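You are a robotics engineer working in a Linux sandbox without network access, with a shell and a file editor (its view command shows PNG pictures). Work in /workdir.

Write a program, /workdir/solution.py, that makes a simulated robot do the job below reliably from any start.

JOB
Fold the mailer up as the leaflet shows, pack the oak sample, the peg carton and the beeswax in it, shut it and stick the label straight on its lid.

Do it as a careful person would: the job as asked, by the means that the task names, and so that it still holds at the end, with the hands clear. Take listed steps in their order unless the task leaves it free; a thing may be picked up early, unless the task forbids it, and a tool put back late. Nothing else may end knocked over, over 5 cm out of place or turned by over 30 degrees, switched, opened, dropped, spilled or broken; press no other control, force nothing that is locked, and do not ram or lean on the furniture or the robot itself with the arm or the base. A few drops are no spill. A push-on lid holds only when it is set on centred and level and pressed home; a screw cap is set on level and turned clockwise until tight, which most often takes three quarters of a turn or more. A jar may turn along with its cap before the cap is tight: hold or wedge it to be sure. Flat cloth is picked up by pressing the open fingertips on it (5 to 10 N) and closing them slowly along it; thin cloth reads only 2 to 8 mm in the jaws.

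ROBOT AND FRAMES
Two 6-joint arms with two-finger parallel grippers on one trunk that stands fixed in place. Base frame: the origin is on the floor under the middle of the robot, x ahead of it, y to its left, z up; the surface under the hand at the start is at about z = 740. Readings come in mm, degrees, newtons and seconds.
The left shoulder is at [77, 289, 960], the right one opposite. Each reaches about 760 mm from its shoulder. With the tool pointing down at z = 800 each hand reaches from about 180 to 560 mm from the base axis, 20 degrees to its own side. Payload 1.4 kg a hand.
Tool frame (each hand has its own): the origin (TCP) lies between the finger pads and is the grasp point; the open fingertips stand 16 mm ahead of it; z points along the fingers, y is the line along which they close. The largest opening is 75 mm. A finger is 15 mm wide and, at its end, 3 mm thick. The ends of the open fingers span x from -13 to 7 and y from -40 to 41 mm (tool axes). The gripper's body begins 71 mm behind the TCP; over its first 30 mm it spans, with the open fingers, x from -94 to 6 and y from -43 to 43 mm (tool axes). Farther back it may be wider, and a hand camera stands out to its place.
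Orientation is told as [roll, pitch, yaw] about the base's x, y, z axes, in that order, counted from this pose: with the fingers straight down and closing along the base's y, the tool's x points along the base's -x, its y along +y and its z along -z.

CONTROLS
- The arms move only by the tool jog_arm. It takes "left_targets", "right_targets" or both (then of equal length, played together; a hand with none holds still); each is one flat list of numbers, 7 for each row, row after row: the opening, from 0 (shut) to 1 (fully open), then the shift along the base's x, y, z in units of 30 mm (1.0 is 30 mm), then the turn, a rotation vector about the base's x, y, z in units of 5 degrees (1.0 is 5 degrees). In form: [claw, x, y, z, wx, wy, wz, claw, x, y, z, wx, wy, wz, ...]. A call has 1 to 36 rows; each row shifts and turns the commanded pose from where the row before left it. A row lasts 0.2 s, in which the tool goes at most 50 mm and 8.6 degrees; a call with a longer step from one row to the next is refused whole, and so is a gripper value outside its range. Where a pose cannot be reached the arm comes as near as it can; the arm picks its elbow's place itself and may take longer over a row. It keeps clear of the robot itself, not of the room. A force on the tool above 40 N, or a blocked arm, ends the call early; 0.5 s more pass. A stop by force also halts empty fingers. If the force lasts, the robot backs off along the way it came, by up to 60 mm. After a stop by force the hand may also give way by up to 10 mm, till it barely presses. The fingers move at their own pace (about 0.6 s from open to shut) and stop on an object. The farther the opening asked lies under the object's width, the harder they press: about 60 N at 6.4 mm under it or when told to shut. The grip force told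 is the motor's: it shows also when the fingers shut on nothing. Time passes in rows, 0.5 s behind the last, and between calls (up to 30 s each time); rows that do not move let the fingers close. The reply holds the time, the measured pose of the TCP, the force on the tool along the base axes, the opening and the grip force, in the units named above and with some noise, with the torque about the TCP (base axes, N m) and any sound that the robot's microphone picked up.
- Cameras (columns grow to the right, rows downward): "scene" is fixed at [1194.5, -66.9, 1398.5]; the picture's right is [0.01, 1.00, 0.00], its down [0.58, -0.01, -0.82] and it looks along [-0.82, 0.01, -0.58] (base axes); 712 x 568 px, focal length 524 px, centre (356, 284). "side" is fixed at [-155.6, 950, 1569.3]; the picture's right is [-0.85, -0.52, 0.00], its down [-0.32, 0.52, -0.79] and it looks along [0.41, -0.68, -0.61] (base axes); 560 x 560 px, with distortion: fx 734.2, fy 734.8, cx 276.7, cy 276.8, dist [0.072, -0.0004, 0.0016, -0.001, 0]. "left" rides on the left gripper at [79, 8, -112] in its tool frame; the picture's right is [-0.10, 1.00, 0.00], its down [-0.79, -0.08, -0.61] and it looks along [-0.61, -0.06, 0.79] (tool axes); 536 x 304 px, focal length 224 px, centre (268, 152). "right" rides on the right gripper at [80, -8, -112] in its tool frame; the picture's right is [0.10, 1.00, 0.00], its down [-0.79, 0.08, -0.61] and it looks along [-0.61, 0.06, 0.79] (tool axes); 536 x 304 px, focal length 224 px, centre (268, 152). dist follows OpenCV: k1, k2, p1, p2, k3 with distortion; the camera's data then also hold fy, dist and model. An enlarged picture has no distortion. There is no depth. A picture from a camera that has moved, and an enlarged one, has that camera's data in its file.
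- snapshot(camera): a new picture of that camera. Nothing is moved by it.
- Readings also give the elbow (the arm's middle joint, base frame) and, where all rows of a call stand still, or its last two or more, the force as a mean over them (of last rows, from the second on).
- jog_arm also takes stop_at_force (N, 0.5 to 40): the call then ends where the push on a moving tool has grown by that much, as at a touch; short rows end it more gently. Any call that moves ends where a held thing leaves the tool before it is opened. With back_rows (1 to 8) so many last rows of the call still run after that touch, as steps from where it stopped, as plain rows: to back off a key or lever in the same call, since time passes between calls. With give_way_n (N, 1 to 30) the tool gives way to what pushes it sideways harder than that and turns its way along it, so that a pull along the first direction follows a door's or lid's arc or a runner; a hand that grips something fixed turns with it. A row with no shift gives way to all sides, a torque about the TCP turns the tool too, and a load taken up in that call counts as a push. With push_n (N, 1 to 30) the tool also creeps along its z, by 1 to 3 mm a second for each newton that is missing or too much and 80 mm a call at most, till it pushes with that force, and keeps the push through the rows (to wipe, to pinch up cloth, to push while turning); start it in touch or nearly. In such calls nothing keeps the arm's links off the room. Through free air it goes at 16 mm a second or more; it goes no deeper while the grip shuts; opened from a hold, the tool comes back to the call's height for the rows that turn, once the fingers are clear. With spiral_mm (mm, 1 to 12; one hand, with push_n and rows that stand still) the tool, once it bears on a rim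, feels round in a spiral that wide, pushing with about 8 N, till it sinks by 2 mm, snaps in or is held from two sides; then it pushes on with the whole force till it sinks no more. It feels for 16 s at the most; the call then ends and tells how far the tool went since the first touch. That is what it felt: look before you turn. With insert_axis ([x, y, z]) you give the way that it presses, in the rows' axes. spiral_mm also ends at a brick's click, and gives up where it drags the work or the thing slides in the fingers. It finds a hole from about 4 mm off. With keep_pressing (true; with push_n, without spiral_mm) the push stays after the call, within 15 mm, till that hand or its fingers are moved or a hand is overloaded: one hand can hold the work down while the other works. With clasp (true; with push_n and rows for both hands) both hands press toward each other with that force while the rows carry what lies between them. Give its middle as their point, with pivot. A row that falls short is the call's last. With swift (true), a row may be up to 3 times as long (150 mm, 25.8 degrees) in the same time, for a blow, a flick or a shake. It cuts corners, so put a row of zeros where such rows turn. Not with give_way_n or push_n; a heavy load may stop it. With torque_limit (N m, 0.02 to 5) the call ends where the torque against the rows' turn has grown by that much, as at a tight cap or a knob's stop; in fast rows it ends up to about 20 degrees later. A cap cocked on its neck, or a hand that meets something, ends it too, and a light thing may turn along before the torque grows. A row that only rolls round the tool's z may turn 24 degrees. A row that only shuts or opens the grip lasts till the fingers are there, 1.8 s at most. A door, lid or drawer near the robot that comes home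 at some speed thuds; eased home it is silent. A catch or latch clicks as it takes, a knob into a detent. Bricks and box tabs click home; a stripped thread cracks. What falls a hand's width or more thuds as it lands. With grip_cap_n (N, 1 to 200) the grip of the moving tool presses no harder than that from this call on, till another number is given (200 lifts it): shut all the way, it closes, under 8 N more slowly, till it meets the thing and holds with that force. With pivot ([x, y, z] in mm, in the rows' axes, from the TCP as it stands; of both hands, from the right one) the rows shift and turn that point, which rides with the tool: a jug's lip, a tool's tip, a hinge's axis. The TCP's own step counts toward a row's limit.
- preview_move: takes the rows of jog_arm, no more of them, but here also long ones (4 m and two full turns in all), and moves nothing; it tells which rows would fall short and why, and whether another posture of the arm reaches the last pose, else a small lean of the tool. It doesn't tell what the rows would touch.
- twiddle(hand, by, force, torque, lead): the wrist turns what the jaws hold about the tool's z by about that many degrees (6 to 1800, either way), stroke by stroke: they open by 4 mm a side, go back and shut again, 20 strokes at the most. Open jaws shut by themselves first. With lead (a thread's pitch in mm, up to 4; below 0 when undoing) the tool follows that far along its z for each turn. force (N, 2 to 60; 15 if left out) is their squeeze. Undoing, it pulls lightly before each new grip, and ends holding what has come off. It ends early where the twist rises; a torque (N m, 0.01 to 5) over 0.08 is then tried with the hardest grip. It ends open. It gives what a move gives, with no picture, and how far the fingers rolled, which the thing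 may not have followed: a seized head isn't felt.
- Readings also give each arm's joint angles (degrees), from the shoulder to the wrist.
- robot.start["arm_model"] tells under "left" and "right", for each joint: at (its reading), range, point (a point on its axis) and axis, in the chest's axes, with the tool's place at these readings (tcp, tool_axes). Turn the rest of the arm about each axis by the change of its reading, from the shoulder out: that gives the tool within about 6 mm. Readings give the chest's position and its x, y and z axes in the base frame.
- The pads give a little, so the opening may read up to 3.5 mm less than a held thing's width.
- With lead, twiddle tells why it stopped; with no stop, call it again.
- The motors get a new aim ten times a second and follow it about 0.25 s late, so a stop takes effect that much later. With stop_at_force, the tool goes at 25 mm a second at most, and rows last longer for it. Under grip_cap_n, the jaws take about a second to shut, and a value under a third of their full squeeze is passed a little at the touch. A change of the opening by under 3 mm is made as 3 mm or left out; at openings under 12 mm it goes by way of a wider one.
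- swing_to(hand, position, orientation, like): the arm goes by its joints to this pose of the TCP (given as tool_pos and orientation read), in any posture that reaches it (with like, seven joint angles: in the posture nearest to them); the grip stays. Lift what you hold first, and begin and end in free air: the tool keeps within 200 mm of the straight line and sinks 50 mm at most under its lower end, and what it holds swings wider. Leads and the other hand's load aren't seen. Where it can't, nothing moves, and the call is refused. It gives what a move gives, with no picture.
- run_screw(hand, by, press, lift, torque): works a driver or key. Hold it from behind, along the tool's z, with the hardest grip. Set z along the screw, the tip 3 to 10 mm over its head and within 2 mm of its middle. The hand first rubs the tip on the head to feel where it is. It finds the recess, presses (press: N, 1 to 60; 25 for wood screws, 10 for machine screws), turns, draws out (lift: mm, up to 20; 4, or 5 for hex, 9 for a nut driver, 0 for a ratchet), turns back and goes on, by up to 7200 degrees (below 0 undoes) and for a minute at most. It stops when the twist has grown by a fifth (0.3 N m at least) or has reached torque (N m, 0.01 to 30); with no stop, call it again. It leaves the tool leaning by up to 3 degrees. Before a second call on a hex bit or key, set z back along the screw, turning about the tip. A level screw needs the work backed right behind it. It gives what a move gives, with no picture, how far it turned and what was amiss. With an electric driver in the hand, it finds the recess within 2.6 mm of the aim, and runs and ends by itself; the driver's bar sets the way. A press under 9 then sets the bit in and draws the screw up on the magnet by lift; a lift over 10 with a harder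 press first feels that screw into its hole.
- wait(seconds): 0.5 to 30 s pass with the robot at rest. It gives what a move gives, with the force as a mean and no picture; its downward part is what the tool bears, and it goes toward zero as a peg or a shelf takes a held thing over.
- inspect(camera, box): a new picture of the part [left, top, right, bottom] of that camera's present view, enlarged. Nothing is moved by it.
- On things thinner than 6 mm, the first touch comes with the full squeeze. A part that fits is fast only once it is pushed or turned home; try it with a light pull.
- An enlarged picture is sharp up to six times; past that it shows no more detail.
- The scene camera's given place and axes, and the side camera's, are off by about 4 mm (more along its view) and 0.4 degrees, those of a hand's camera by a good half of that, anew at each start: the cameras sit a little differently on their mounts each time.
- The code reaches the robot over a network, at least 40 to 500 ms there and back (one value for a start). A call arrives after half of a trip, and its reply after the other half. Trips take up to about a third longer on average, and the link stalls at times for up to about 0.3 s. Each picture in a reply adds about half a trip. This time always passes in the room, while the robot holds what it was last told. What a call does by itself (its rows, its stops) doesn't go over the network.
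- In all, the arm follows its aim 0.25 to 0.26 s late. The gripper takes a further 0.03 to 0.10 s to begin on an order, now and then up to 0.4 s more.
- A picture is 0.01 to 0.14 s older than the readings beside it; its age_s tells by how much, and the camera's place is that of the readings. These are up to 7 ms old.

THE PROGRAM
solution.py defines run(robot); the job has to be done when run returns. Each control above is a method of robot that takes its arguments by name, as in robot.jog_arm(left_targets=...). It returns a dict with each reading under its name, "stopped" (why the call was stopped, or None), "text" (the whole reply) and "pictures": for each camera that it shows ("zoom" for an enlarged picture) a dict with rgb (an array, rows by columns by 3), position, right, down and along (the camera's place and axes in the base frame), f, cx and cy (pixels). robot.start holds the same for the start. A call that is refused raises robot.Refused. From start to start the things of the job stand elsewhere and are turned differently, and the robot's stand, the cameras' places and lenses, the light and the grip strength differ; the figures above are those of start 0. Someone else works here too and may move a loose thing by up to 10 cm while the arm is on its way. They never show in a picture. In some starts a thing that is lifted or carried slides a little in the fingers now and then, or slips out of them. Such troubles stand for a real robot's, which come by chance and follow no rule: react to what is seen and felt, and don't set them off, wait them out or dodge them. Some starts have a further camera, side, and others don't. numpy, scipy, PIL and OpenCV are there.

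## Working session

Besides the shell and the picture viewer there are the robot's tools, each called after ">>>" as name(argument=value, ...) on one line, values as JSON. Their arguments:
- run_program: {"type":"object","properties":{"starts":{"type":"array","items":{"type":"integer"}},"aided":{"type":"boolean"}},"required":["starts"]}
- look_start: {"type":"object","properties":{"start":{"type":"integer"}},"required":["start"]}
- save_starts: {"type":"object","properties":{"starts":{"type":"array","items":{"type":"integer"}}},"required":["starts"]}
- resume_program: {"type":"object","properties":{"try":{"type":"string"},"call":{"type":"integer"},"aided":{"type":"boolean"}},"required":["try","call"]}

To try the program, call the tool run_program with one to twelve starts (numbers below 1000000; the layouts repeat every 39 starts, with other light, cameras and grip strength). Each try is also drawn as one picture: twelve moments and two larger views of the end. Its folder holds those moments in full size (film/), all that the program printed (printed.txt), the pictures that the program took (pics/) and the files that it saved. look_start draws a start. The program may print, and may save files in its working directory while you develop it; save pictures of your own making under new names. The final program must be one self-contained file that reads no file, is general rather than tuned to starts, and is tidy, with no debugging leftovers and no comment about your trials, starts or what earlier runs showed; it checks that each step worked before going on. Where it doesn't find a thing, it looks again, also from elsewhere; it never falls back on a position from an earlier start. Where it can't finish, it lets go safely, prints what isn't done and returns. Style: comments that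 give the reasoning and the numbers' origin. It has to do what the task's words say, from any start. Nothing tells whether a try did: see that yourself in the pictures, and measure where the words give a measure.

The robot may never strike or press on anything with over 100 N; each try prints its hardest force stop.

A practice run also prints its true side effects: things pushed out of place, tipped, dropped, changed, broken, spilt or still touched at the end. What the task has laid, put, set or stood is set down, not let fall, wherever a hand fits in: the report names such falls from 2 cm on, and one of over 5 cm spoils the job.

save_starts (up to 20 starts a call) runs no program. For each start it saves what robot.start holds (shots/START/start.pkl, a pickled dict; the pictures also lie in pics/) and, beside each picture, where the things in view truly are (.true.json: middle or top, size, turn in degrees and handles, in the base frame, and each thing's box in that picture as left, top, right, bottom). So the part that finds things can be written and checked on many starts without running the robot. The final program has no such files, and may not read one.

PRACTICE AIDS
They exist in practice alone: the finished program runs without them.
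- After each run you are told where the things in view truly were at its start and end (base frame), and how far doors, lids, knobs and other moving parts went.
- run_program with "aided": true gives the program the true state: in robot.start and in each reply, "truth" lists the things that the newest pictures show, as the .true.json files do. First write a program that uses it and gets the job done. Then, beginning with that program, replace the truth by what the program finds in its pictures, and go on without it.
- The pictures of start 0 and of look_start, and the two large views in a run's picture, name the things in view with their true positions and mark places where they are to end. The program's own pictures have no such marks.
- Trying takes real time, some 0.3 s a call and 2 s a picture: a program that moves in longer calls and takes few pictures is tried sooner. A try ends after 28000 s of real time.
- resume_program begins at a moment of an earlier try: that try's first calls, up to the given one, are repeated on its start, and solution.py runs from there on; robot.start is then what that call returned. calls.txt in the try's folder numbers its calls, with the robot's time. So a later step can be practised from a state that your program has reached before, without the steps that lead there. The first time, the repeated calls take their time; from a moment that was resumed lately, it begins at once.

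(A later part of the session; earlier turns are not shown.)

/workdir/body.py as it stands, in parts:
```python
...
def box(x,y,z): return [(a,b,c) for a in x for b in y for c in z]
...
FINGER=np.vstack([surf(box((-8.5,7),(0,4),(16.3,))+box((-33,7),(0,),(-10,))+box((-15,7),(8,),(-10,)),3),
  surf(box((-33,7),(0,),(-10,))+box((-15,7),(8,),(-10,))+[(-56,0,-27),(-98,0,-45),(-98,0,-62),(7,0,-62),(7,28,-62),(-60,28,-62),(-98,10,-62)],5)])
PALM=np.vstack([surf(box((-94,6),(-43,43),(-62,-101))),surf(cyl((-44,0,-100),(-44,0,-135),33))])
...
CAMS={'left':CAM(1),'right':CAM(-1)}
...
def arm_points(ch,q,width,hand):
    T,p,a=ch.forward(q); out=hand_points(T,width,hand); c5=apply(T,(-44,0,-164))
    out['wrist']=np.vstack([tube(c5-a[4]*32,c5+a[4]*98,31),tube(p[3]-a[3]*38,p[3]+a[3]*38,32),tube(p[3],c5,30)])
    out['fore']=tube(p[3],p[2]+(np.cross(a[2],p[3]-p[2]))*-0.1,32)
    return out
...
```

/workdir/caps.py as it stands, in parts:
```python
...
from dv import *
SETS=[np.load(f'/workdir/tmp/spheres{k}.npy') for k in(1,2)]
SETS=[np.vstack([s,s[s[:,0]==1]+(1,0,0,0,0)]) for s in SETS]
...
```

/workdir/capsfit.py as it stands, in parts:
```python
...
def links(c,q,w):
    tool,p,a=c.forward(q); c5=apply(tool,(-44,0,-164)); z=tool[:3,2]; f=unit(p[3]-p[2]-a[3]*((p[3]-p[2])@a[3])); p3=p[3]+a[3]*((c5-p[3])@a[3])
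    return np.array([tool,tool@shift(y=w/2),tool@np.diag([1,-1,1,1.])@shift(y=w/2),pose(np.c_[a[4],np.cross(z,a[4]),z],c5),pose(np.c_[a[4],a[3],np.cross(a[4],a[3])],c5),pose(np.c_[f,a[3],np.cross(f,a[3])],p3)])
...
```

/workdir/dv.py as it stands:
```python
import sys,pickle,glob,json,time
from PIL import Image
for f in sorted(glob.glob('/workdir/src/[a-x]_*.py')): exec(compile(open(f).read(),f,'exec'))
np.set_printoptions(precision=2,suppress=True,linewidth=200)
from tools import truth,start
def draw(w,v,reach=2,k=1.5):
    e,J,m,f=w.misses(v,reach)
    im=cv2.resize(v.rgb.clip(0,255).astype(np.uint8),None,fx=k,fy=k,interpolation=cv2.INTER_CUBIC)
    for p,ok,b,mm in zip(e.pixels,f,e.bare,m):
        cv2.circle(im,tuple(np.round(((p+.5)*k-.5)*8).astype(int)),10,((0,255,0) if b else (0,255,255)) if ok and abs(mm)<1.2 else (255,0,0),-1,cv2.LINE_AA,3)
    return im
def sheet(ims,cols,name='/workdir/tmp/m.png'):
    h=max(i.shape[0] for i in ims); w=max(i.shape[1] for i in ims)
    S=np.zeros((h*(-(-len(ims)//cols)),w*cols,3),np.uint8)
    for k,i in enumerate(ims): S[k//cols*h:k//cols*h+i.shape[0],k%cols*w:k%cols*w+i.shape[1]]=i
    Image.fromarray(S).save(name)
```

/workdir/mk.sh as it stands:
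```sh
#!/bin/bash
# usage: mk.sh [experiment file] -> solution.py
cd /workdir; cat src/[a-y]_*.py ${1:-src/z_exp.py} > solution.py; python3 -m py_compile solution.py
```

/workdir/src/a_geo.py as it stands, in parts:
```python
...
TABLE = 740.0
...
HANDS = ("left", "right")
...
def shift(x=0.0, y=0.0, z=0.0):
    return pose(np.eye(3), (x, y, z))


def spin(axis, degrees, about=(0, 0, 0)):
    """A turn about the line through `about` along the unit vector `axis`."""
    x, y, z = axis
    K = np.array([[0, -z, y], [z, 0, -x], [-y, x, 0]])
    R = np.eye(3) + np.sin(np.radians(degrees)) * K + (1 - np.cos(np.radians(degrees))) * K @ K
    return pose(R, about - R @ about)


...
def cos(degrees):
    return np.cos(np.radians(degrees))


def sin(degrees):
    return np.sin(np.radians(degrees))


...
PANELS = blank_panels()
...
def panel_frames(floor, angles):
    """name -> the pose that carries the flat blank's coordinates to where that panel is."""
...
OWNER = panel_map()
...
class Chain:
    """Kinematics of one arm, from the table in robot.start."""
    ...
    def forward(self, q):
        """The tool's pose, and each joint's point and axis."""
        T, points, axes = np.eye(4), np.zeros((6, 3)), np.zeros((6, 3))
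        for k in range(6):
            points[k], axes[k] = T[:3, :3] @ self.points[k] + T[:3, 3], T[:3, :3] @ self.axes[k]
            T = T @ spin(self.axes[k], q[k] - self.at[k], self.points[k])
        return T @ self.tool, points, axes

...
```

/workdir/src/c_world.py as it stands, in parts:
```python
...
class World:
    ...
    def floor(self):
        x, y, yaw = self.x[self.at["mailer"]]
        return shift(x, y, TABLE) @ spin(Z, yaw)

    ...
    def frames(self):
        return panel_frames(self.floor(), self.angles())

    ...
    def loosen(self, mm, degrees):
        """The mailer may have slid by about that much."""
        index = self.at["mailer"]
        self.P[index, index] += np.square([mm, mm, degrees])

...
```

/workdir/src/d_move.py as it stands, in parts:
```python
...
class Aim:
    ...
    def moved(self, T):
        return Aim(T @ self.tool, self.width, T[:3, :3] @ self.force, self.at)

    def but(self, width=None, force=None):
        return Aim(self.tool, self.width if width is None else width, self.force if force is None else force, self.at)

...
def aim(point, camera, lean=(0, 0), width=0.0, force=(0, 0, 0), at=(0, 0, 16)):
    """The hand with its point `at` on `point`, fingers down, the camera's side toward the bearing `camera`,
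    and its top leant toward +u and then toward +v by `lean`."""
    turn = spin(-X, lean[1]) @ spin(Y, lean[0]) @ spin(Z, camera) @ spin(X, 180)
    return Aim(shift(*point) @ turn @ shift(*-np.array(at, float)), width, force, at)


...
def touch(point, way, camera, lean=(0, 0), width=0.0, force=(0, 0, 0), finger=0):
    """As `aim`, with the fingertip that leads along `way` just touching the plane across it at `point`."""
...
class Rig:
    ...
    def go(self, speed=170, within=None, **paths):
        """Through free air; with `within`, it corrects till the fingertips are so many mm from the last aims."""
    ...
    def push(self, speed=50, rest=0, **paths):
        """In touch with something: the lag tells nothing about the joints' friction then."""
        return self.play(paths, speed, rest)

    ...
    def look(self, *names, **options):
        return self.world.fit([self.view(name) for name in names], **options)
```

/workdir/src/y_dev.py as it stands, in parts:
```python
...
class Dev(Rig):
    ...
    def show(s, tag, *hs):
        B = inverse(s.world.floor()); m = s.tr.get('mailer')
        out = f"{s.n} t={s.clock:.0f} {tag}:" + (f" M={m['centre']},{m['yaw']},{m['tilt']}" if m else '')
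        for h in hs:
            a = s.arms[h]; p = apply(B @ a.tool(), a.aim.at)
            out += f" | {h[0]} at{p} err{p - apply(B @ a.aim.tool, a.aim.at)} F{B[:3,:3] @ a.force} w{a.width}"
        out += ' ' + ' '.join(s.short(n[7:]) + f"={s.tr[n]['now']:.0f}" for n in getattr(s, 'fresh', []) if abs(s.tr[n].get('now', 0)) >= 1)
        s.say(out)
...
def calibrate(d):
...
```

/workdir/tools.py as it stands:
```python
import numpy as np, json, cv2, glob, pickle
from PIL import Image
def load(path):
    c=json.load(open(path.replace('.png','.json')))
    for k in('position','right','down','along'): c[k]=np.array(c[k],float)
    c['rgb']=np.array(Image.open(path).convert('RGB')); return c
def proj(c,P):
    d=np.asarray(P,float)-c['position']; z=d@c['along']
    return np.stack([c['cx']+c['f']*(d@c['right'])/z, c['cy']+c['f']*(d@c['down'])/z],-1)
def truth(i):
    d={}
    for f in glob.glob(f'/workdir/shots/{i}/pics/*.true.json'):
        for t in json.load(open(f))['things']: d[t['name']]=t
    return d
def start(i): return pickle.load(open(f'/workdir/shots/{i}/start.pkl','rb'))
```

```bash
cd /workdir
cat t5.py | head -40; cat body.py | head -60; cat capsfit.py | head -40
```

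```text
from dv import *
ims=[]; K=.42
for i in range(39):
    s=start(i); t=truth(i); m=t['mailer']
    # top view from the best fixed camera
    gx,gy=np.meshgrid(np.arange(850,100,-1/K),np.arange(620,-640,-1/K),indexing='ij'); P=np.stack([gx,gy,np.full_like(gx,740)],-1)
    c=max([k for k in s['pictures'] if k not in HANDS],key=lambda k:View(s['pictures'][k]).shows(P[::9,::9]).mean()+(k=='scene')*.1)
    v=View(s['pictures'][c]); im=np.nan_to_num(pick(v.rgb*1.3,v.project(P))).clip(0,255).astype(np.uint8)
    px=lambda p:np.round(np.c_[(620-p[:,1])*K,(850-p[:,0])*K]).astype(np.int32)
    def rect(c,size,yaw,col): cv2.polylines(im,[px(apply(shift(*c)@spin(Z,yaw),[(a*size[0]/2,b*size[1]/2,0) for a,b in((1,1),(1,-1),(-1,-1),(-1,1))]))],True,col,1)
    for k in('oak sample','peg carton','beeswax','label'):
        if k in t: rect(t[k]['centre'],t[k]['size'],t[k]['yaw'],(255,0,0))
    for T,col in((shift(*m['centre'])@spin(Z,m['yaw']),(0,255,255)),(shift(400,0,0)@spin(Z,-90),(255,255,0))):
        M=np.zeros(im.shape[:2],np.uint8)
        for p in PANELS.values(): cv2.fillPoly(M,[px(apply(T,p[3]))],1)
        cv2.drawContours(im,cv2.findContours(cv2.morphologyEx(M,cv2.MORPH_CLOSE,np.ones((3,3))),cv2.RETR_EXTERNAL,cv2.CHAIN_APPROX_NONE)[0],-1,col,1)
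    cv2.putText(im,str(i),(5,20),0,.7,(255,255,0),2); ims.append(cv2.resize(im,None,fx=.76,fy=.76,interpolation=cv2.INTER_AREA))
sheet(ims,5)
"""Point-cloud model of an arm for offline clearance checks."""
from dv import *
from scipy.spatial import ConvexHull, cKDTree
def surf(V,step=7):
    V=np.array(V,float); H=ConvexHull(V); out=[]
    for a,b,c in V[H.simplices]:
        n=int(max(np.linalg.norm(b-a),np.linalg.norm(c-a),np.linalg.norm(b-c))/step)+1
        out+=[a+(b-a)*i/n+(c-a)*j/n for i in range(n+1) for j in range(n+1-i)]
    out=np.array(out); _,k=np.unique(np.round(out/step*1.3),axis=0,return_index=True); return np.vstack([out[k],V[H.vertices]])
def box(x,y,z): return [(a,b,c) for a in x for b in y for c in z]
def cyl(a,b,r):
    a,b=np.array(a,float),np.array(b,float); d=unit(b-a); e=unit(np.cross(d,[.3,.5,.81])); f=np.cross(d,e)
    return [p+r*(cos(t)*e+sin(t)*f) for p in(a,b) for t in range(0,360,30)]
FINGER=np.vstack([surf(box((-8.5,7),(0,4),(16.3,))+box((-33,7),(0,),(-10,))+box((-15,7),(8,),(-10,)),3),
  surf(box((-33,7),(0,),(-10,))+box((-15,7),(8,),(-10,))+[(-56,0,-27),(-98,0,-45),(-98,0,-62),(7,0,-62),(7,28,-62),(-60,28,-62),(-98,10,-62)],5)])
PALM=np.vstack([surf(box((-94,6),(-43,43),(-62,-101))),surf(cyl((-44,0,-100),(-44,0,-135),33))])
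def CAM(s): return np.vstack([surf(box((64,96),(8*s-16,8*s+16),(-98,-130))),surf(box((-15,70),(8*s-12,8*s+12),(-105,-130)))])
CAMS={'left':CAM(1),'right':CAM(-1)}
def hand_points(tool,width,hand):
    f=FINGER+width/2*Y
    return dict(finger=apply(tool,np.vstack([f,f*(1,-1,1)])),palm=apply(tool,PALM),cam=apply(tool,CAMS[hand]))
UC=surf(cyl((0,0,0),(0,0,1),1),.25)
def tube(a,b,r):
    d=b-a; L=np.linalg.norm(d); e=unit(np.cross(d,[.3,.5,.81])); f=np.cross(d/L,e); t=np.linspace(0,1,int(L/12)+2)[:,None,None]; an=np.arange(0,360,20.)[None,:,None]
    side=(a+d*t+r*(cos(an)*e+sin(an)*f)).reshape(-1,3); caps=[(p+k*r*(cos(an)*e+sin(an)*f)).reshape(-1,3) for p in(a,b) for k in(.3,.65)]
    return np.vstack([side]+caps)
def arm_points(ch,q,width,hand):
    T,p,a=ch.forward(q); out=hand_points(T,width,hand); c5=apply(T,(-44,0,-164))
    out['wrist']=np.vstack([tube(c5-a[4]*32,c5+a[4]*98,31),tube(p[3]-a[3]*38,p[3]+a[3]*38,32),tube(p[3],c5,30)])
    out['fore']=tube(p[3],p[2]+(np.cross(a[2],p[3]-p[2]))*-0.1,32)
    return out
def gap(A,B):
    best=(1e9,None,None)
    for k,b in B.items():
        t=cKDTree(b)
        for j,a in A.items():
            dd=t.query(a,distance_upper_bound=120)[0].min()
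            if dd<best[0]: best=(dd,j,k)
    return best
def bar(A):
    return min((np.linalg.norm(np.maximum(np.maximum((-60,-430,800)-p,p-(150,430,865)),0),axis=1).min(),k) for k,p in A.items())
if __name__=='__main__':
    ims=[]
    for i,c in((7,'scene'),(32,'side'),(26,'scene'),(4,'side')):
        s=start(i); v=View(s['pictures'][c]); pts=[]
        for h in HANDS:
            ch=Chain(s,h); pts+=list(arm_points(ch,ch.at,75,h).values()) if h=='left' or c=='scene' else []
        p=v.project(np.vstack(pts)); lo=np.maximum(p.min(0)-20,0).astype(int); hi=(p.max(0)+20).astype(int); k=760/max(hi-lo)
        im=cv2.resize((v.rgb[lo[1]:hi[1],lo[0]:hi[0]]*1.5).clip(0,255).astype(np.uint8),None,fx=k,fy=k,interpolation=cv2.INTER_CUBIC)
        for P in pts:
            cv2.polylines(im,[cv2.convexHull(((v.project(P)-lo+.5)*k).astype(np.int32))],True,(255,255,0),1)
        ims.append(im)
    sheet(ims,2)
"""Fits spheres on the links to the robot's own clearance check (preview data)."""
from body import *
import re,os
import scipy.sparse as sp
S=start(25); ch={h:Chain(S,h) for h in HANDS}
def links(c,q,w):
    tool,p,a=c.forward(q); c5=apply(tool,(-44,0,-164)); z=tool[:3,2]; f=unit(p[3]-p[2]-a[3]*((p[3]-p[2])@a[3])); p3=p[3]+a[3]*((c5-p[3])@a[3])
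    return np.array([tool,tool@shift(y=w/2),tool@np.diag([1,-1,1,1.])@shift(y=w/2),pose(np.c_[a[4],np.cross(z,a[4]),z],c5),pose(np.c_[a[4],a[3],np.cross(a[4],a[3])],c5),pose(np.c_[f,a[3],np.cross(f,a[3])],p3)])
if __name__=='__main__':
  if not os.path.exists('tmp/samples.pkl'):
    D=[('left','right',Tl,Ta,Tb,1.,t) for Tl,Ta,Tb,wl,wr,t in pickle.load(open('runs/016_start25/prev.pkl','rb'))]
    for k in(25,64): D+=pickle.load(open(f'runs/017_start{k}/prev.pkl','rb'))
    out=[]
    for a,b,Tl,Ta,Tb,w,t in D:
        m=re.match(b+r" hand would fall short: row 3 \(row 3: the arm would meet the (other arm|robot's body); short by ([\d.]+) mm and 0.0",t)
        if not m and not t.startswith('every'): continue
        def at(h,T): return links(ch[h],ch[h].solve(T,ch[h].at)[0],w*75)
        La=at(a,Tl); back=unit(Ta[:3,3]-Tb[:3,3])
        if m:
            out.append((1 if m[1]=='other arm' else 2,w,La,at(b,shift(*back*float(m[2]))@Tb)))
            if float(m[2])<220: out.append((0,w,La,at(b,shift(*back*(float(m[2])+30))@Tb)))
        else: out.append((0,w,La,at(b,Tb)))
    pickle.dump(out,open('tmp/samples.pkl','wb'))
  out=pickle.load(open('tmp/samples.pkl','rb')); kind=np.array([o[0] for o in out]); W=np.array([o[1] for o in out]); L=np.array([o[2:] for o in out])
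  print(np.bincount(kind)); barL=L[kind==2]; keep=kind<2; L,kind,W=L[keep].astype(np.float32),kind[keep],W[keep]; L[...,:3,3]-=(390,0,800)
  rng=np.random.default_rng(int(sys.argv[1]))
  s=[(0,-44,y,-85,35) for y in(-15,15)]+[(0,x,y,-85,15) for x in(-85,-5) for y in(-35,35)]+[(0,-44,0,-125,30),(0,80,0,-112,20),(0,40,0,-115,15)]+[(1,0,4,5,8),(1,-30,8,-20,10),(1,-75,10,-50,12),(1,-10,15,-50,12)]+[(3,0,0,0,32),(4,0,0,0,32),(4,60,0,0,32),(4,-70,0,0,35),(5,0,0,0,35),(5,-50,0,0,30),(5,-100,0,0,30)]
  s=np.array(s,float); s[:,1:]+=rng.normal(0,3,s[:,1:].shape)
  def expand(s):
      idx=np.r_[np.arange(len(s)),np.where(s[:,0]==1)[0]]; li=s[idx,0].astype(int); li[len(s):]=2; return idx,li
  def ev(s):
      idx,li=expand(s); c=s[idx,1:4].astype(np.float32); r=s[idx,4].astype(np.float32); P=[np.einsum('nkij,kj->nki',L[:,h][:,li][...,:3,:3],c)+L[:,h][:,li][...,:3,3] for h in(0,1)]
      d=np.sqrt(np.maximum((P[0]**2).sum(2)[:,:,None]+(P[1]**2).sum(2)[:,None]-2*P[0]@P[1].transpose(0,2,1),0))-r[:,None]-r
      k=d.reshape(len(d),-1).argmin(1); i,j=k//len(idx),k%len(idx); n=np.arange(len(d)); u=P[0][n,i]-P[1][n,j]; u/=np.linalg.norm(u,axis=1,keepdims=True)
      J=np.zeros((len(d),len(s),4))
      for h,m,sg in((0,i,1),(1,j,-1)):
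          np.add.at(J,(n,idx[m]),np.c_[sg*np.einsum('nij,ni->nj',L[n,h,li[m]][:,:3,:3],u),-np.ones(len(d))])
      g=d[n,i,j]; e=np.where(kind==1,g,np.minimum(g,0)); return e,J.reshape(len(d),-1)*((kind==1)|(g<0))[:,None],idx[i],idx[j]
  cost=lambda e:np.sqrt(1+(e/2)**2).sum()
  def fit(s,n):
```

View /workdir/tmp/layouts.png

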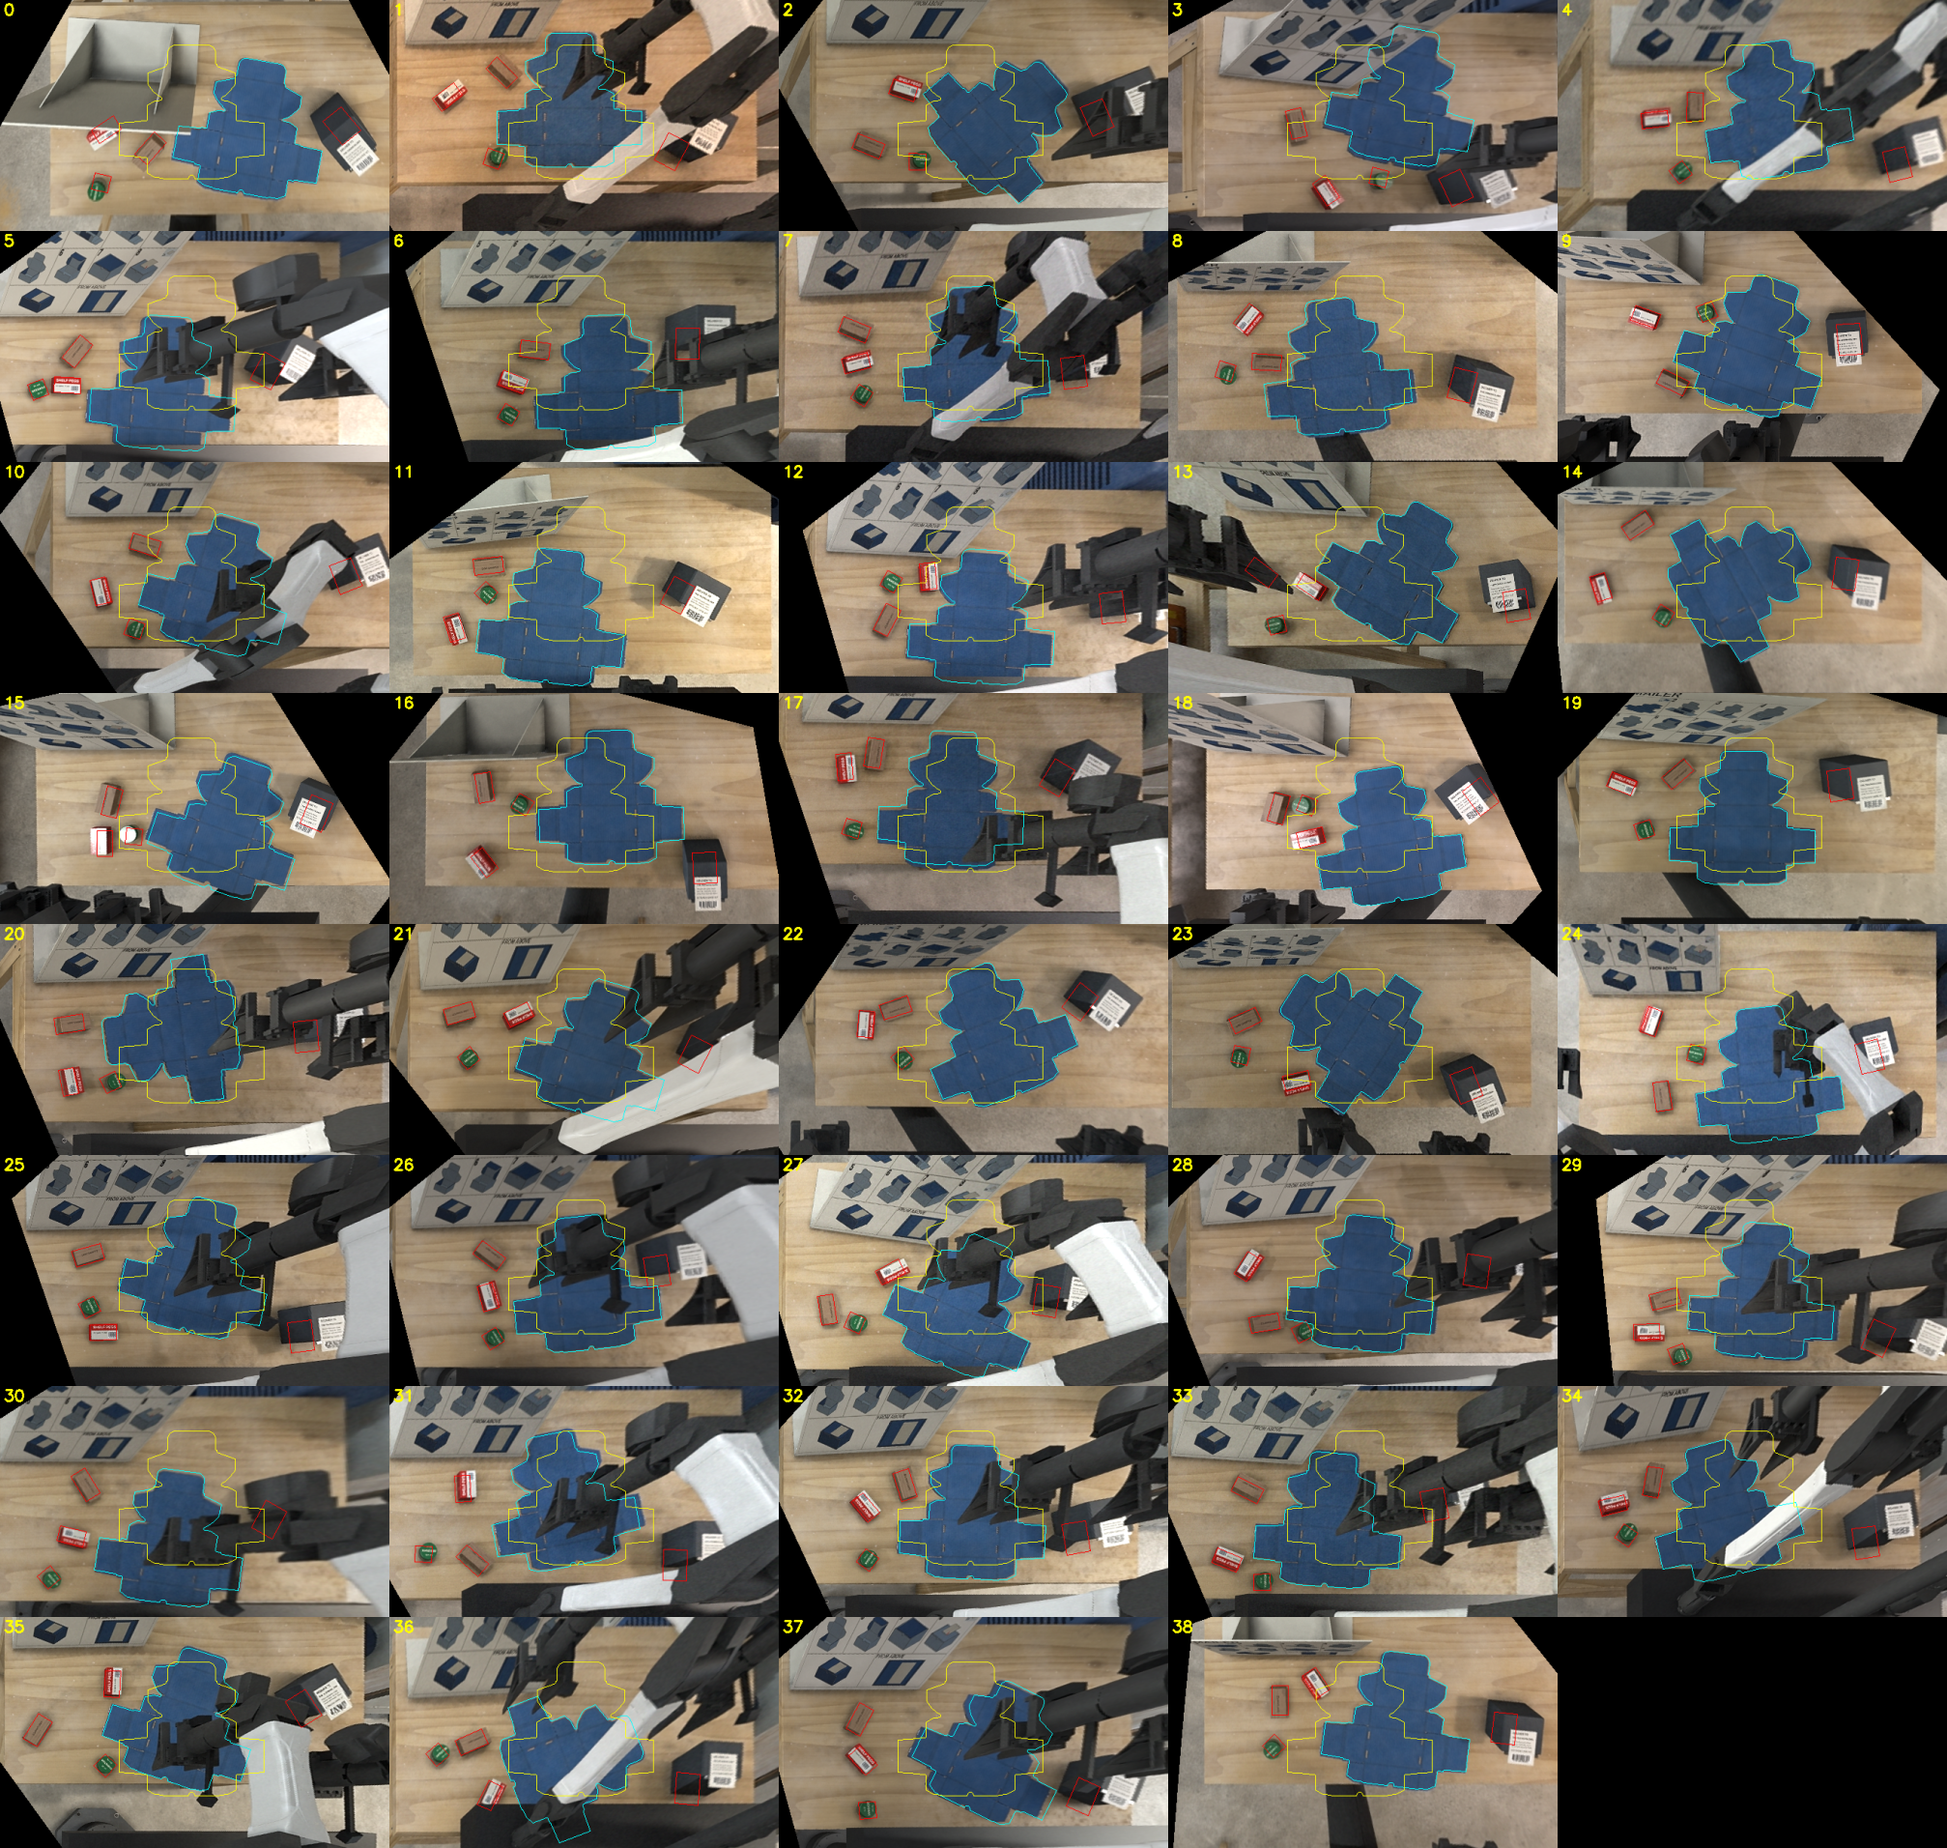

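```bash
cd /workdir && cp src/z_exp.py old/exp021.py && cat > src/z_exp.py <<'E'
def experiment(d):
    w = d.world; calibrate(d)
    N = int(os.environ.get('V') or os.getcwd().split('start')[-1]); V = N // 39
    def F(*aims): return [a.moved(w.floor()) for a in aims]
    def hold(h, p, cam, lean, f=20, width=0):
        a = touch((*p, 3), -Z, cam, lean, width)
        d.go(**{h: F(a.moved(shift(z=40)), a.moved(shift(z=6)))}); d.push(**{h: F(a, a.but(force=-f * Z))})
    lean = (0, 2.5, 0)[V]; W = (0, 0, 14)[V]
    def tip(v, z, f=(0, 0, 0)): return aim((32, v, z), 0, (0, lean), W, f, at=(7, 0, 16.3))
    def arc(a, f, t): return tip(-59 - 68 * cos(a), 68 * sin(a), (0, f * cos(a) + t * sin(a), t * cos(a) - f * sin(a)))
    d.go(right=F(tip(-135, 60)))
    hold('left', (-25, 25), 270, (-28, 0), 28, 40)
    for f in (13, 10, 8, 6, 8, 10):
        d.go(right=F(tip(-131, 5)), within=1); w.loosen(1, .5); d.look('left', 'right')
        d.push(right=F(tip(-130, 0, (0, 0, -1.5)), tip(-130, 0, (0, 0, -1.5)), tip(-127.5, 0, (0, f, -1))), speed=30, rest=1); d.show(f'edge {f}', 'right')
        d.push(right=F(*[arc(a, f, 3.3) for a in (6, 14, 22)]), speed=70); d.show('22', 'right')
        d.push(right=F(tip(-140, 28))); d.show('released', 'right')
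        if d.tr.get('mailer front wall', {}).get('now', 20) > 2: break
E
./mk.sh && V=25 python3 fake.py 25
```

```text
start 25 cpu 1.7 56 t=58 released: M=[405.0, -4
   13 ["gap 1 ('finger', 'palm') row 4"] < 19 t=20 edge 13
   14 ["gap 15 ('w4', 'w4') row 3"] < 19 t=20 edge 13
   15 ["gap -17 ('fore', 'w4') row 6"] < 19 t=20 edge 13
   16 ["gap 4 ('fore', 'w4') row 0"] < 19 t=20 edge 13
   19 ["gap 12 ('fore', 'w4') row 6"] < 19 t=20 edge 13
   20 ["gap -4 ('fore', 'w4') row 2"] < 20 t=21 22
   21 ["gap 5 ('fore', 'w4') row 0"] < 21 t=22 released
   26 ["gap 17 ('fore', 'w4') row 5"] < 26 t=27 edge 10
   27 ["gap -1 ('fore', 'w4') row 2"] < 27 t=28 22
   28 ["gap 5 ('fore', 'w4') row 0"] < 28 t=30 released
   33 ["gap 21 ('fore', 'w4') row 4"] < 33 t=34 edge 8
   34 ["gap 2 ('fore', 'w4') row 2"] < 34 t=36 22
   35 ["gap 7 ('fore', 'w4') row 0"] < 35 t=37 released
   40 ["gap 25 ('fore', 'w4') row 3"] < 40 t=41 edge 6
   41 ["gap 3 ('fore', 'w4') row 2"] < 41 t=42 22
   42 ["gap 7 ('fore', 'w4') row 0"] < 42 t=44 released
   47 ["gap 21 ('fore', 'w4') row 4"] < 47 t=48 edge 8
   48 ["gap 2 ('fore', 'w4') row 2"] < 48 t=49 22
   49 ["gap 7 ('fore', 'w4') row 0"] < 49 t=51 released
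   54 ["gap 17 ('fore', 'w4') row 5"] < 54 t=55 edge 10
   55 ["gap -1 ('fore', 'w4') row 2"] < 55 t=57 22
   56 ["gap 5 ('fore', 'w4') row 0"] < 56 t=58 released
```

```bash
cd /workdir && python3 - <<'E'
from dv import *
s=start(25)
for h in HANDS:
    c=Chain(s,h); print(h,c.at,c.limits.tolist()); q=np.zeros(6); T,p,a=c.forward(q); print(p,a,T)
for i in (0,5,13,20):
    c=Chain(start(i),'right'); T,p,a=c.forward(np.zeros(6)); print(i,p[0],p[1],a[1],T[:3,3])
print(np.load('tmp/spheres1.npy').round(0))
E
```

```text
left [13.18  9.29 89.04 80.88 90.12 13.1 ] [[-148.0, 173.0], [-88.0, 118.0], [2.0, 175.0], [-88.0, 88.0], [2.0, 178.0], [-118.0, 118.0]]
[[  60.22  299.98  919.2 ]
 [  80.26  299.94  960.1 ]
 [  80.26  299.95 1224.06]
 [  20.23  299.93 1469.08]
 [ -19.21  299.97 1543.03]
 [  20.22  264.6  1543.07]] [[ 0.  0. -1.]
 [ 0.  1.  0.]
 [ 0.  1. -0.]
 [ 0.  1.  0.]
 [-1.  0. -0.]
 [ 0.  1. -0.]] [[   1.     -0.     -0.     64.2 ]
 [  -0.     -0.     -1.    133.58]
 [   0.      1.     -0.   1543.06]
 [   0.      0.      0.      1.  ]]
right [-22.31   6.53 104.18  69.68  91.07 -22.03] [[-148.0, 173.0], [-88.0, 118.0], [2.0, 175.0], [-88.0, 88.0], [2.0, 178.0], [-118.0, 118.0]]
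[[  59.98 -300.02  919.2 ]
 [  79.98 -300.04  960.1 ]
 [  80.   -300.03 1224.12]
 [  20.1  -299.95 1469.09]
 [ -19.46 -300.   1543.02]
 [  20.05 -264.64 1542.99]] [[ 0.  0.  1.]
 [ 0.  1.  0.]
 [ 0.  1. -0.]
 [ 0.  1. -0.]
 [ 1. -0. -0.]
 [ 0.  1. -0.]] [[   1.     -0.      0.     64.15]
 [  -0.     -0.      1.   -133.74]
 [  -0.     -1.     -0.   1542.98]
 [   0.      0.      0.      1.  ]]
0 [  59.88 -300.02  919.2 ] [  79.87 -300.04  960.1 ] [0. 1. 0.] [  63.93 -133.64 1543.01]
5 [  59.88 -300.02  919.1 ] [  79.86 -299.98  960.  ] [0. 1. 0.] [  64.02 -133.82 1542.89]
13 [  59.88 -300.02  919.1 ] [  79.88 -299.95  960.  ] [0. 1. 0.] [  63.95 -133.78 1542.87]
20 [  59.88 -300.02  919.2 ] [  79.89 -300.02  960.1 ] [0. 1. 0.] [  64.01 -133.83 1543.1 ]
[[   0. -120.   41. -120.    2.]
 [   0. -110.    5.  -97.    2.]
 [   0. -104.   -0.  -85.    3.]
 [   0. -100.  -23.  -58.    2.]
 [   0.  -98.   25.  -57.    2.]
 [   0.  -95.   45.  -78.    3.]
 [   0.  -95.  -44.  -75.    2.]
 [   0.  -88.  -25.  -97.    3.]
 [   0.  -87.   24. -170.    6.]
 [   0.  -75.   45. -142.    5.]
 [   0.  -73.   38.  -45.    3.]
 [   0.  -63.   44.  -72.    2.]
 [   0.  -56.  -37.  -98.    4.]
 [   0.  -54.   37.  -89.    2.]
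 [   0.  -42.    1. -155.   27.]
 [   0.  -34.   31.  -70.    2.]
 [   0.  -34.   22.  -68.    3.]
 [   0.  -18.   10.   22.    3.]
 [   0.  -12.   47.  -76.    4.]
 [   0.  -12.   20.  -13.    2.]
 [   0.  -11.  -62.  -92.    3.]
 [   0.   -9.  -20.   29.    4.]
 [   0.   18.   10.   31.    2.]
 [   0.   42.   -6. -126.    5.]
 [   0.   44.    9.  -84.    5.]
 [   0.   76.   -1. -111.    4.]
 [   0.   96.    0. -130.    5.]
 [   0.  104.    2. -109.    4.]
 [   1.  -99.   16.  -50.    2.]
 [   1.  -99.  -13. -107.    2.]
 [   1.  -95.   32.  -63.    2.]
 [   1.  -93.    1.  -43.    2.]
 [   1.  -90.   30.  -49.    2.]
 [   1.  -82.   29.  -73.    2.]
 [   1.  -80.  -45. -113.    2.]
 [   1.  -71.   35.  -62.    2.]
 [   1.  -60.   38.  -61.    2.]
 [   1.  -54.   35.  -55.    3.]
 [   1.  -48.   -1.  -33.    2.]
 [   1.  -43.   18.  -20.    3.]
 [   1.  -23.   10.  -56.    2.]
 [   1.  -22.   30.  -68.    3.]
 [   1.    1.   35.  -64.    3.]
 [   1.    4.  -52.  -78.    2.]
 [   1.   12.   28.  -46.    3.]
 [   1.   13.    9.  -43.    3.]
 [   1.   15.    7.   13.    3.]
 [   4. -100.  -20.  -15.    2.]
 [   4. -100.  -21.   13.    2.]
 [   4.  -98.   -9.   24.    3.]
 [   4.  -97.   23.  -24.    4.]
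 [   4.  -96.    2.  -19.    4.]
 [   4.  -95.    4.    9.    5.]
 [   4.  -93.   17.   26.    4.]
 [   4.  -90.   35.   13.    2.]
 [   4.  -88.    8.  -43.    7.]
 [   4.  -79.   -5.   40.    4.]
 [   4.  -78.   21.    0.    9.]
 [   4.  -74.  -13.   32.    4.]
 [   4.  -71.   38.  -37.    3.]
 [   4.  -64.   13.  -51.    6.]
 [   4.  -57.   23.  -28.    7.]
 [   4.  -47.  -23.  -25.    4.]
 [   4.   -9.  -39.   16.    4.]
 [   4.   40.  -29.  -20.    5.]
 [   4.   51.  -15.   -3.   11.]
 [   4.   61.  -25.   50.    6.]
 [   4.   73.  -27.   -1.    4.]
 [   4.   84.   -1.  -46.    2.]
 [   4.   85.   -9.   45.    5.]
 [   4.   87.  -18.  -24.    6.]
 [   4.   90.  -30.   15.    5.]
 [   4.   94.  -13.   22.    5.]
 [   4.   95.    4.  -29.    2.]
 [   4.   97.  -14.    0.    5.]
 [   4.  101.   14.    2.    4.]
 [   4.  102.   14.   24.    3.]
 [   4.  103.    6.   23.    2.]
 [   5. -241.  -16.   23.   59.]
 [   5. -215.   43.   45.   45.]
 [   5. -154.   -0.   33.   39.]
 [   5.  -57.    0.   10.   33.]
 [   5.  -12.    0.    3.   41.]
 [   5.   -9.   -4.  -18.   34.]
 [   5.   -6.  -33.    5.   15.]
 [   5.    6.   42.  -20.    8.]
 [   5.   10.   13.    5.   32.]
 [   5.   12.  -13.  -14.   31.]
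 [   5.   22.  -46.   17.    4.]
 [   5.   24.  -25.   33.    4.]
 [   5.   45.  -11.  -27.   12.]]
```

```bash
cd /workdir && cat > plan.py <<'E'
"""Offline design aid: margins (joints, arm-arm, crossbar, card, table) of hand poses, and an optimiser over them."""
from body import *
S0=start(25); CH={h:Chain(S0,h) for h in HANDS}
SETS=[np.load(f'/workdir/tmp/spheres{k}.npy') for k in(1,2)]; SETS=[np.vstack([s,s[s[:,0]==1]+(1,0,0,0,0)]) for s in SETS]
LN=['palm','finger','finger','w5','w4','fore']
def dot(a,b): return (a*b).sum(-1)
def nrm(a): return a/np.linalg.norm(a,axis=-1,keepdims=True)
def ik(hand,T,W):
    """joint angles, link frames"""
    s=1 if hand=='left' else -1; base=np.array([60.1,300*s,960.1]); zt=T[:,:3,2]; c5=T[:,:3,:3]@np.array([-44,0,-166.3])+T[:,:3,3]
    e=nrm((c5-base)*(1,1,0)); n=np.cross(Z,e); d=nrm(zt-dot(zt,n)[:,None]*n); p3=c5-74*d
    r=dot(p3-base,e)-20; z=p3[:,2]-base[2]; D=np.hypot(r,z); c=(D*D-264**2-252.2**2)/(2*264*252.2)
    el=np.degrees(np.arccos(np.clip(c,-1,1))); q2=np.degrees(np.arctan2(r,z)-np.arctan2(252.2*sin(el),264+252.2*cos(el))); q3=el+13.76-np.maximum(c-1,0)*600
    q4=(np.degrees(np.arctan2(dot(d,e),d[:,2]))-q2-el-13.76+180)%360-180; q5=np.degrees(np.arccos(-s*dot(zt,n))); a4=-s*np.cross(n,d)
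    x0=np.cross(n,d); q6=np.degrees(np.arctan2(dot(np.cross(x0,T[:,:3,0]),zt),dot(x0,T[:,:3,0])))*-s
    q=np.c_[-s*np.degrees(np.arctan2(e[:,1],e[:,0])),q2,q3,q4,q5,q6]
    elbow=base+e*(20+264*sin(q2))[:,None]+Z*(264*cos(q2))[:,None]; f=nrm(p3-elbow); c5=T[:,:3,:3]@np.array([-44,0,-164])+T[:,:3,3]
    L=np.tile(np.eye(4),(len(T),6,1,1)); L[:,:3]=T[:,None]; L[:,2,:,1]*=-1; L[:,1:3,:3,3]+=L[:,1:3,:3,1]*W[:,None,None]/2
    for k,cols in((3,(a4,np.cross(zt,a4),zt,c5)),(4,(a4,n,np.cross(a4,n),c5)),(5,(f,n,np.cross(f,n),p3))): L[:,k,:3]=np.stack(cols,-1)
    return q,L
def on(L,s): T=L[:,s[:,0].astype(int)]; return np.einsum('nkij,kj->nki',T[...,:3,:3],s[:,1:4])+T[...,:3,3]
def thin(P,step): return P[np.unique(np.round(P/step),axis=0,return_index=True)[1]]
def cloud(hand):
    s=1 if hand=='left' else -1; F=np.vstack([thin(FINGER[FINGER[:,2]>-12],6),thin(FINGER[FINGER[:,2]<=-12],11)])
    rows=[(0,*p,0) for p in np.vstack([thin(PALM,18),thin(CAMS[hand],14)])]+[(k,*p,0) for k in(1,2) for p in F]
    rows+=[(4,s*-x,0,0,33) for x in(-70,-35,0,35,70)]+[(4,0,0,s*z,33) for z in(35,74)]+[(5,-x,0,10,40) for x in range(0,250,40)]
    return np.array(rows,float)
CLOUD={h:cloud(h) for h in HANDS}
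SDF=np.array([cv2.distanceTransform((OWNER!=k+1).astype(np.uint8),cv2.DIST_L2,5) for k in range(len(PANELS))],np.float32); PN=list(PANELS)
def card(P,frames):
    B=np.linalg.inv(np.array(list(frames.values()))); p=P@B[:,:3,:3].transpose(0,2,1)+B[:,None,:3,3]; ij=np.clip(p[...,:2]+320.5,0,639)
    side=SDF[np.arange(len(B))[:,None],ij[...,1].astype(int),ij[...,0].astype(int)]+np.abs(p[...,:2]+320.5-ij).sum(-1)
    d=np.hypot(side,p[...,2]-1.5)-1.5; return d.min(0),d.argmin(0)
def margins(states,box=(385,0,-90),free=14,boxes=(),B=None):
    """states: (dict hand->Aim in the mailer frame, angles). Returns name -> (score, value, info); 1 is enough."""
    B=shift(box[0],box[1],TABLE)@spin(Z,box[2]) if B is None else B; out={}; Ls={}
    def note(k,need,v,info):
        sc=v/need; i=np.unravel_index(sc.argmin(),sc.shape); out[k]=(sc[i],v[i],f'#{i[0]} {info(*i)}')
    fr=[panel_frames(B,a) for _,a in states]
    for h in states[0][0]:
        T=B@np.array([s[h].tool for s,_ in states]); q,L=ik(h,T,np.array([s[h].width for s,_ in states],float)); Ls[h]=L; lim=CH[h].limits.copy(); lim[2,0]=22
        note(h[0]+' joint',8,np.minimum(q-lim[:,0],lim[:,1]-q),lambda i,j:f'j{j+1}={q[i,j]:.0f}')
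        s=np.vstack(SETS); p=on(L,s)
        note(h[0]+' bar',28,np.linalg.norm(np.maximum(np.maximum((-60,-430,800)-p,p-(150,430,865)),0),axis=2)-s[:,4],lambda i,j:LN[int(s[j,0])])
        C=CLOUD[h]; P=on(L,C); up=np.where(C[:,0]<3,16.3-C[:,3],220); k=up>free; P,up,C=P[:,k],up[k],C[k]; need=np.minimum(up*.13,14)
        ds,pn=map(np.array,zip(*[card(P[i],fr[i]) for i in range(len(P))]))
        note(h[0]+' card',need,ds-C[:,4],lambda i,j:f'{LN[int(C[j,0])]}{C[j,1:4].round()} {PN[pn[i,j]]}')
        note(h[0]+' table',need*1.5,P[...,2]-TABLE-C[:,4],lambda i,j:f'{LN[int(C[j,0])]}{C[j,1:4].round()}')
        for n,(lo,hi) in enumerate(boxes):
            note(h[0]+f' thing{n}',need,np.linalg.norm(np.maximum(np.maximum(lo-P,P-hi),0),axis=2)-C[:,4],lambda i,j:f'{LN[int(C[j,0])]}{C[j,1:4].round()}')
    if len(Ls)==2:
        G=[]
        for s in SETS:
            a,b=on(Ls['left'],s)-B[:3,3],on(Ls['right'],s)-B[:3,3]
            G.append((np.sqrt(np.maximum(dot(a,a)[:,:,None]+dot(b,b)[:,None]-2*a@b.transpose(0,2,1),0))-s[:,4][:,None]-s[:,4]).reshape(len(a),-1))
        n=len(s); note('gap',35,(G[0].min(1)+G[1].min(1))/2,lambda i:f'{LN[int(s[G[1][i].argmin()//n,0])]}-{LN[int(s[G[1][i].argmin()%n,0])]}')
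    return out
def report(m,below=1.3): return '; '.join(f'{k} {v:.0f} ({sc:.1f}) {i}' for k,(sc,v,i) in sorted(m.items(),key=lambda x:x[1][0]) if sc<below) or 'clear'
def opt(fn,seed=0,n=900,boxes=((385,0,-90),),kw={},**P):
    """P: name=(low, liked, high)."""
    rng=np.random.default_rng(seed); lo,x0,hi=np.array(list(P.values()),float).T; span=np.maximum(hi-lo,1e-9)
    def cost(x):
        st=fn(**dict(zip(P,x))); return sum(sum(max(0,1.25-v[0])**2 for v in margins(st,b,**kw).values()) for b in boxes)/len(boxes)+.15*(((x-x0)/span)**2).sum()
    pop=[x0]+[lo+span*rng.random(len(lo)) for _ in range(n//6)]; c=[cost(x) for x in pop]; k=np.argsort(c)[:12]; pop=np.array(pop)[k]; c=np.array(c)[k]
    for it in range(n*5//6):
        i=it%12; a,b=rng.choice(12,2,replace=False); x=np.clip(pop[i]+.6*(pop[c.argmin()]-pop[i])+.6*(pop[a]-pop[b])+span*rng.normal(0,.02,len(lo)),lo,hi); v=cost(x)
        if v<c[i]: pop[i],c[i]=x,v
    x=dict(zip(P,pop[c.argmin()].round())); print(f'cost {c.min():.2f}',' '.join(f'{k}={v:.0f}' for k,v in x.items()))
    for b in boxes: print('  ',b,report(margins(fn(**x),b,**kw)))
    return x
if __name__=='__main__':
    import caps
    for h in HANDS:
        q=CH[h].at+(5,20,-10,-20,25,40); T=CH[h].forward(q)[0]; q2,L=ik(h,T[None],np.array([40.])); print(q,q2,np.abs(L[0]-caps.links(CH[h],q,40)).max((1,2)),len(CLOUD[h]))
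        print(on(L,CLOUD[h])[0,-14:-7].round(),CH[h].forward(q)[1][3],arm_points(CH[h],q,40,h)['wrist'].mean(0))
E
python3 plan.py
```

```text
[ 18.18  29.29  79.04  60.88 115.12  53.1 ] [[ 18.2   29.34  78.97  60.9  115.12  53.09]] [0.   0.   0.   0.   0.   0.93] 584
[[ 520.  150. 1109.]
 [ 487.  161. 1102.]
 [ 455.  171. 1096.]
 [ 422.  182. 1089.]
 [ 389.  193. 1082.]
 [ 448.  173. 1130.]
 [ 441.  176. 1168.]] [ 440.79  174.77 1170.24] [ 460.73  168.82 1131.61]
[-17.31  26.53  94.18  49.68 116.07  17.97] [[-17.35  26.51  94.21  49.68 116.06  17.96]] [0.   0.   0.   0.   0.   0.96] 584
[[ 500. -438. 1059.]
 [ 467. -428. 1054.]
 [ 434. -418. 1048.]
 [ 401. -407. 1042.]
 [ 368. -397. 1036.]
 [ 428. -416. 1082.]
 [ 422. -414. 1121.]] [ 421.93 -412.96 1122.7 ] [ 416.   -411.73 1079.29]
```

```bash
cd /workdir && cat > t10.py <<'E'
from plan import *
def fn(hu,hv,cam,lu,u):
    H=touch((hu,hv,3),-Z,cam,(lu,0),40)
    return [(dict(left=H,right=aim((u,-59-68*cos(a),68*sin(a)),0,(0,0),0,at=(7,0,16.3))),{'front':a}) for a in(0,22)]
t=time.time()
for c in(90,270): opt(fn,n=300,boxes=[(405,-4,-104)],hu=(-60,-10,30),hv=(-30,20,35),cam=(c,c,c),lu=(-45,-20,0),u=(22,25,75))
print(time.time()-t)
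E
python3 t10.py
```

```text
cost 27.02 hu=30 hv=-7 cam=90 lu=0 u=75
   (405, -4, -104) l joint -28 (-3.5) #0 j6=-146; gap -28 (-0.8) #1 fore-fore
cost 0.07 hu=-37 hv=30 cam=270 lu=-44 u=34
   (405, -4, -104) gap 42 (1.2) #0 palm-w4
4.171115159988403
```

```bash
cd /workdir && cat > t10.py <<'E'
from plan import *
def fn(hu,hv,cam,lu,u):
    H=touch((hu,hv,3),-Z,cam,(lu,0),40)
    return [(dict(left=H,right=aim((u,-59-68*cos(a),68*sin(a)),90,(0,0),0,at=(7,0,16.3))),{'front':a}) for a in(0,22)]
for b in((405,-4,-104),(385,0,-115),(351,-181,-100)):
  for c in(180,270): opt(fn,n=300,boxes=[b],hu=(-60,-10,30),hv=(-30,20,35),cam=(c,c,c),lu=(-45,-20,0),u=(-40,22,75))
for i in range(39): m=truth(i)['mailer']; print(i,*[int(x) for x in m['centre'][:2]],int(m['yaw']),end=' | ')
E
python3 t10.py
```

```text
cost 0.93 hu=-57 hv=32 cam=180 lu=-33 u=26
   (405, -4, -104) r bar 9 (0.3) #0 palm; gap 42 (1.2) #0 finger-palm
cost 0.87 hu=-11 hv=22 cam=270 lu=-20 u=24
   (405, -4, -104) r bar 9 (0.3) #0 palm; gap 44 (1.3) #0 finger-palm
cost 1.05 hu=-60 hv=35 cam=180 lu=-45 u=-8
   (385, 0, -115) r bar 9 (0.3) #0 palm; gap 35 (1.0) #0 finger-palm; l table 24 (1.1) #0 palm[ 91.  -3. -98.]
cost 0.92 hu=-49 hv=8 cam=270 lu=-31 u=-8
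   (385, 0, -115) r bar 9 (0.3) #0 palm; gap 43 (1.2) #1 fore-fore
cost 2.86 hu=-35 hv=35 cam=180 lu=-25 u=-40
   (351, -181, -100) r bar -3 (-0.1) #0 palm; r joint 4 (0.5) #1 j6=-114; gap 23 (0.7) #0 palm-palm
cost 2.54 hu=-18 hv=30 cam=270 lu=-37 u=-40
   (351, -181, -100) r bar -3 (-0.1) #0 palm; r joint 4 (0.5) #1 j6=-114; gap 42 (1.2) #0 palm-palm
0 351 -181 -100 | 1 437 38 -90 | 2 402 -41 -139 | 3 456 -129 -101 | 4 412 -100 -81 | 5 271 93 -94 | 6 274 -94 -88 | 7 366 -20 -87 | 8 326 70 -84 | 9 403 6 -109 | 10 374 -68 -106 | 11 263 101 -96 | 12 261 -35 -93 | 13 428 -89 -120 | 14 433 96 -151 | 15 338 -95 -109 | 16 424 -99 -89 | 17 422 64 -92 | 18 303 -104 -81 | 19 357 22 -91 | 20 511 -18 8 | 21 364 -29 -107 | 22 420 -109 -68 | 23 463 -32 -33 | 24 277 -68 -83 | 25 405 -4 -104 | 26 348 -21 -84 | 27 291 48 -113 | 28 347 0 -96 | 29 325 -38 -94 | 30 274 74 -98 | 31 394 48 -79 | 32 353 -7 -92 | 33 329 106 -94 | 34 366 63 -76 | 35 443 48 -108 | 36 357 104 -159 | 37 343 -45 -116 | 38 430 -116 -97 | 
```

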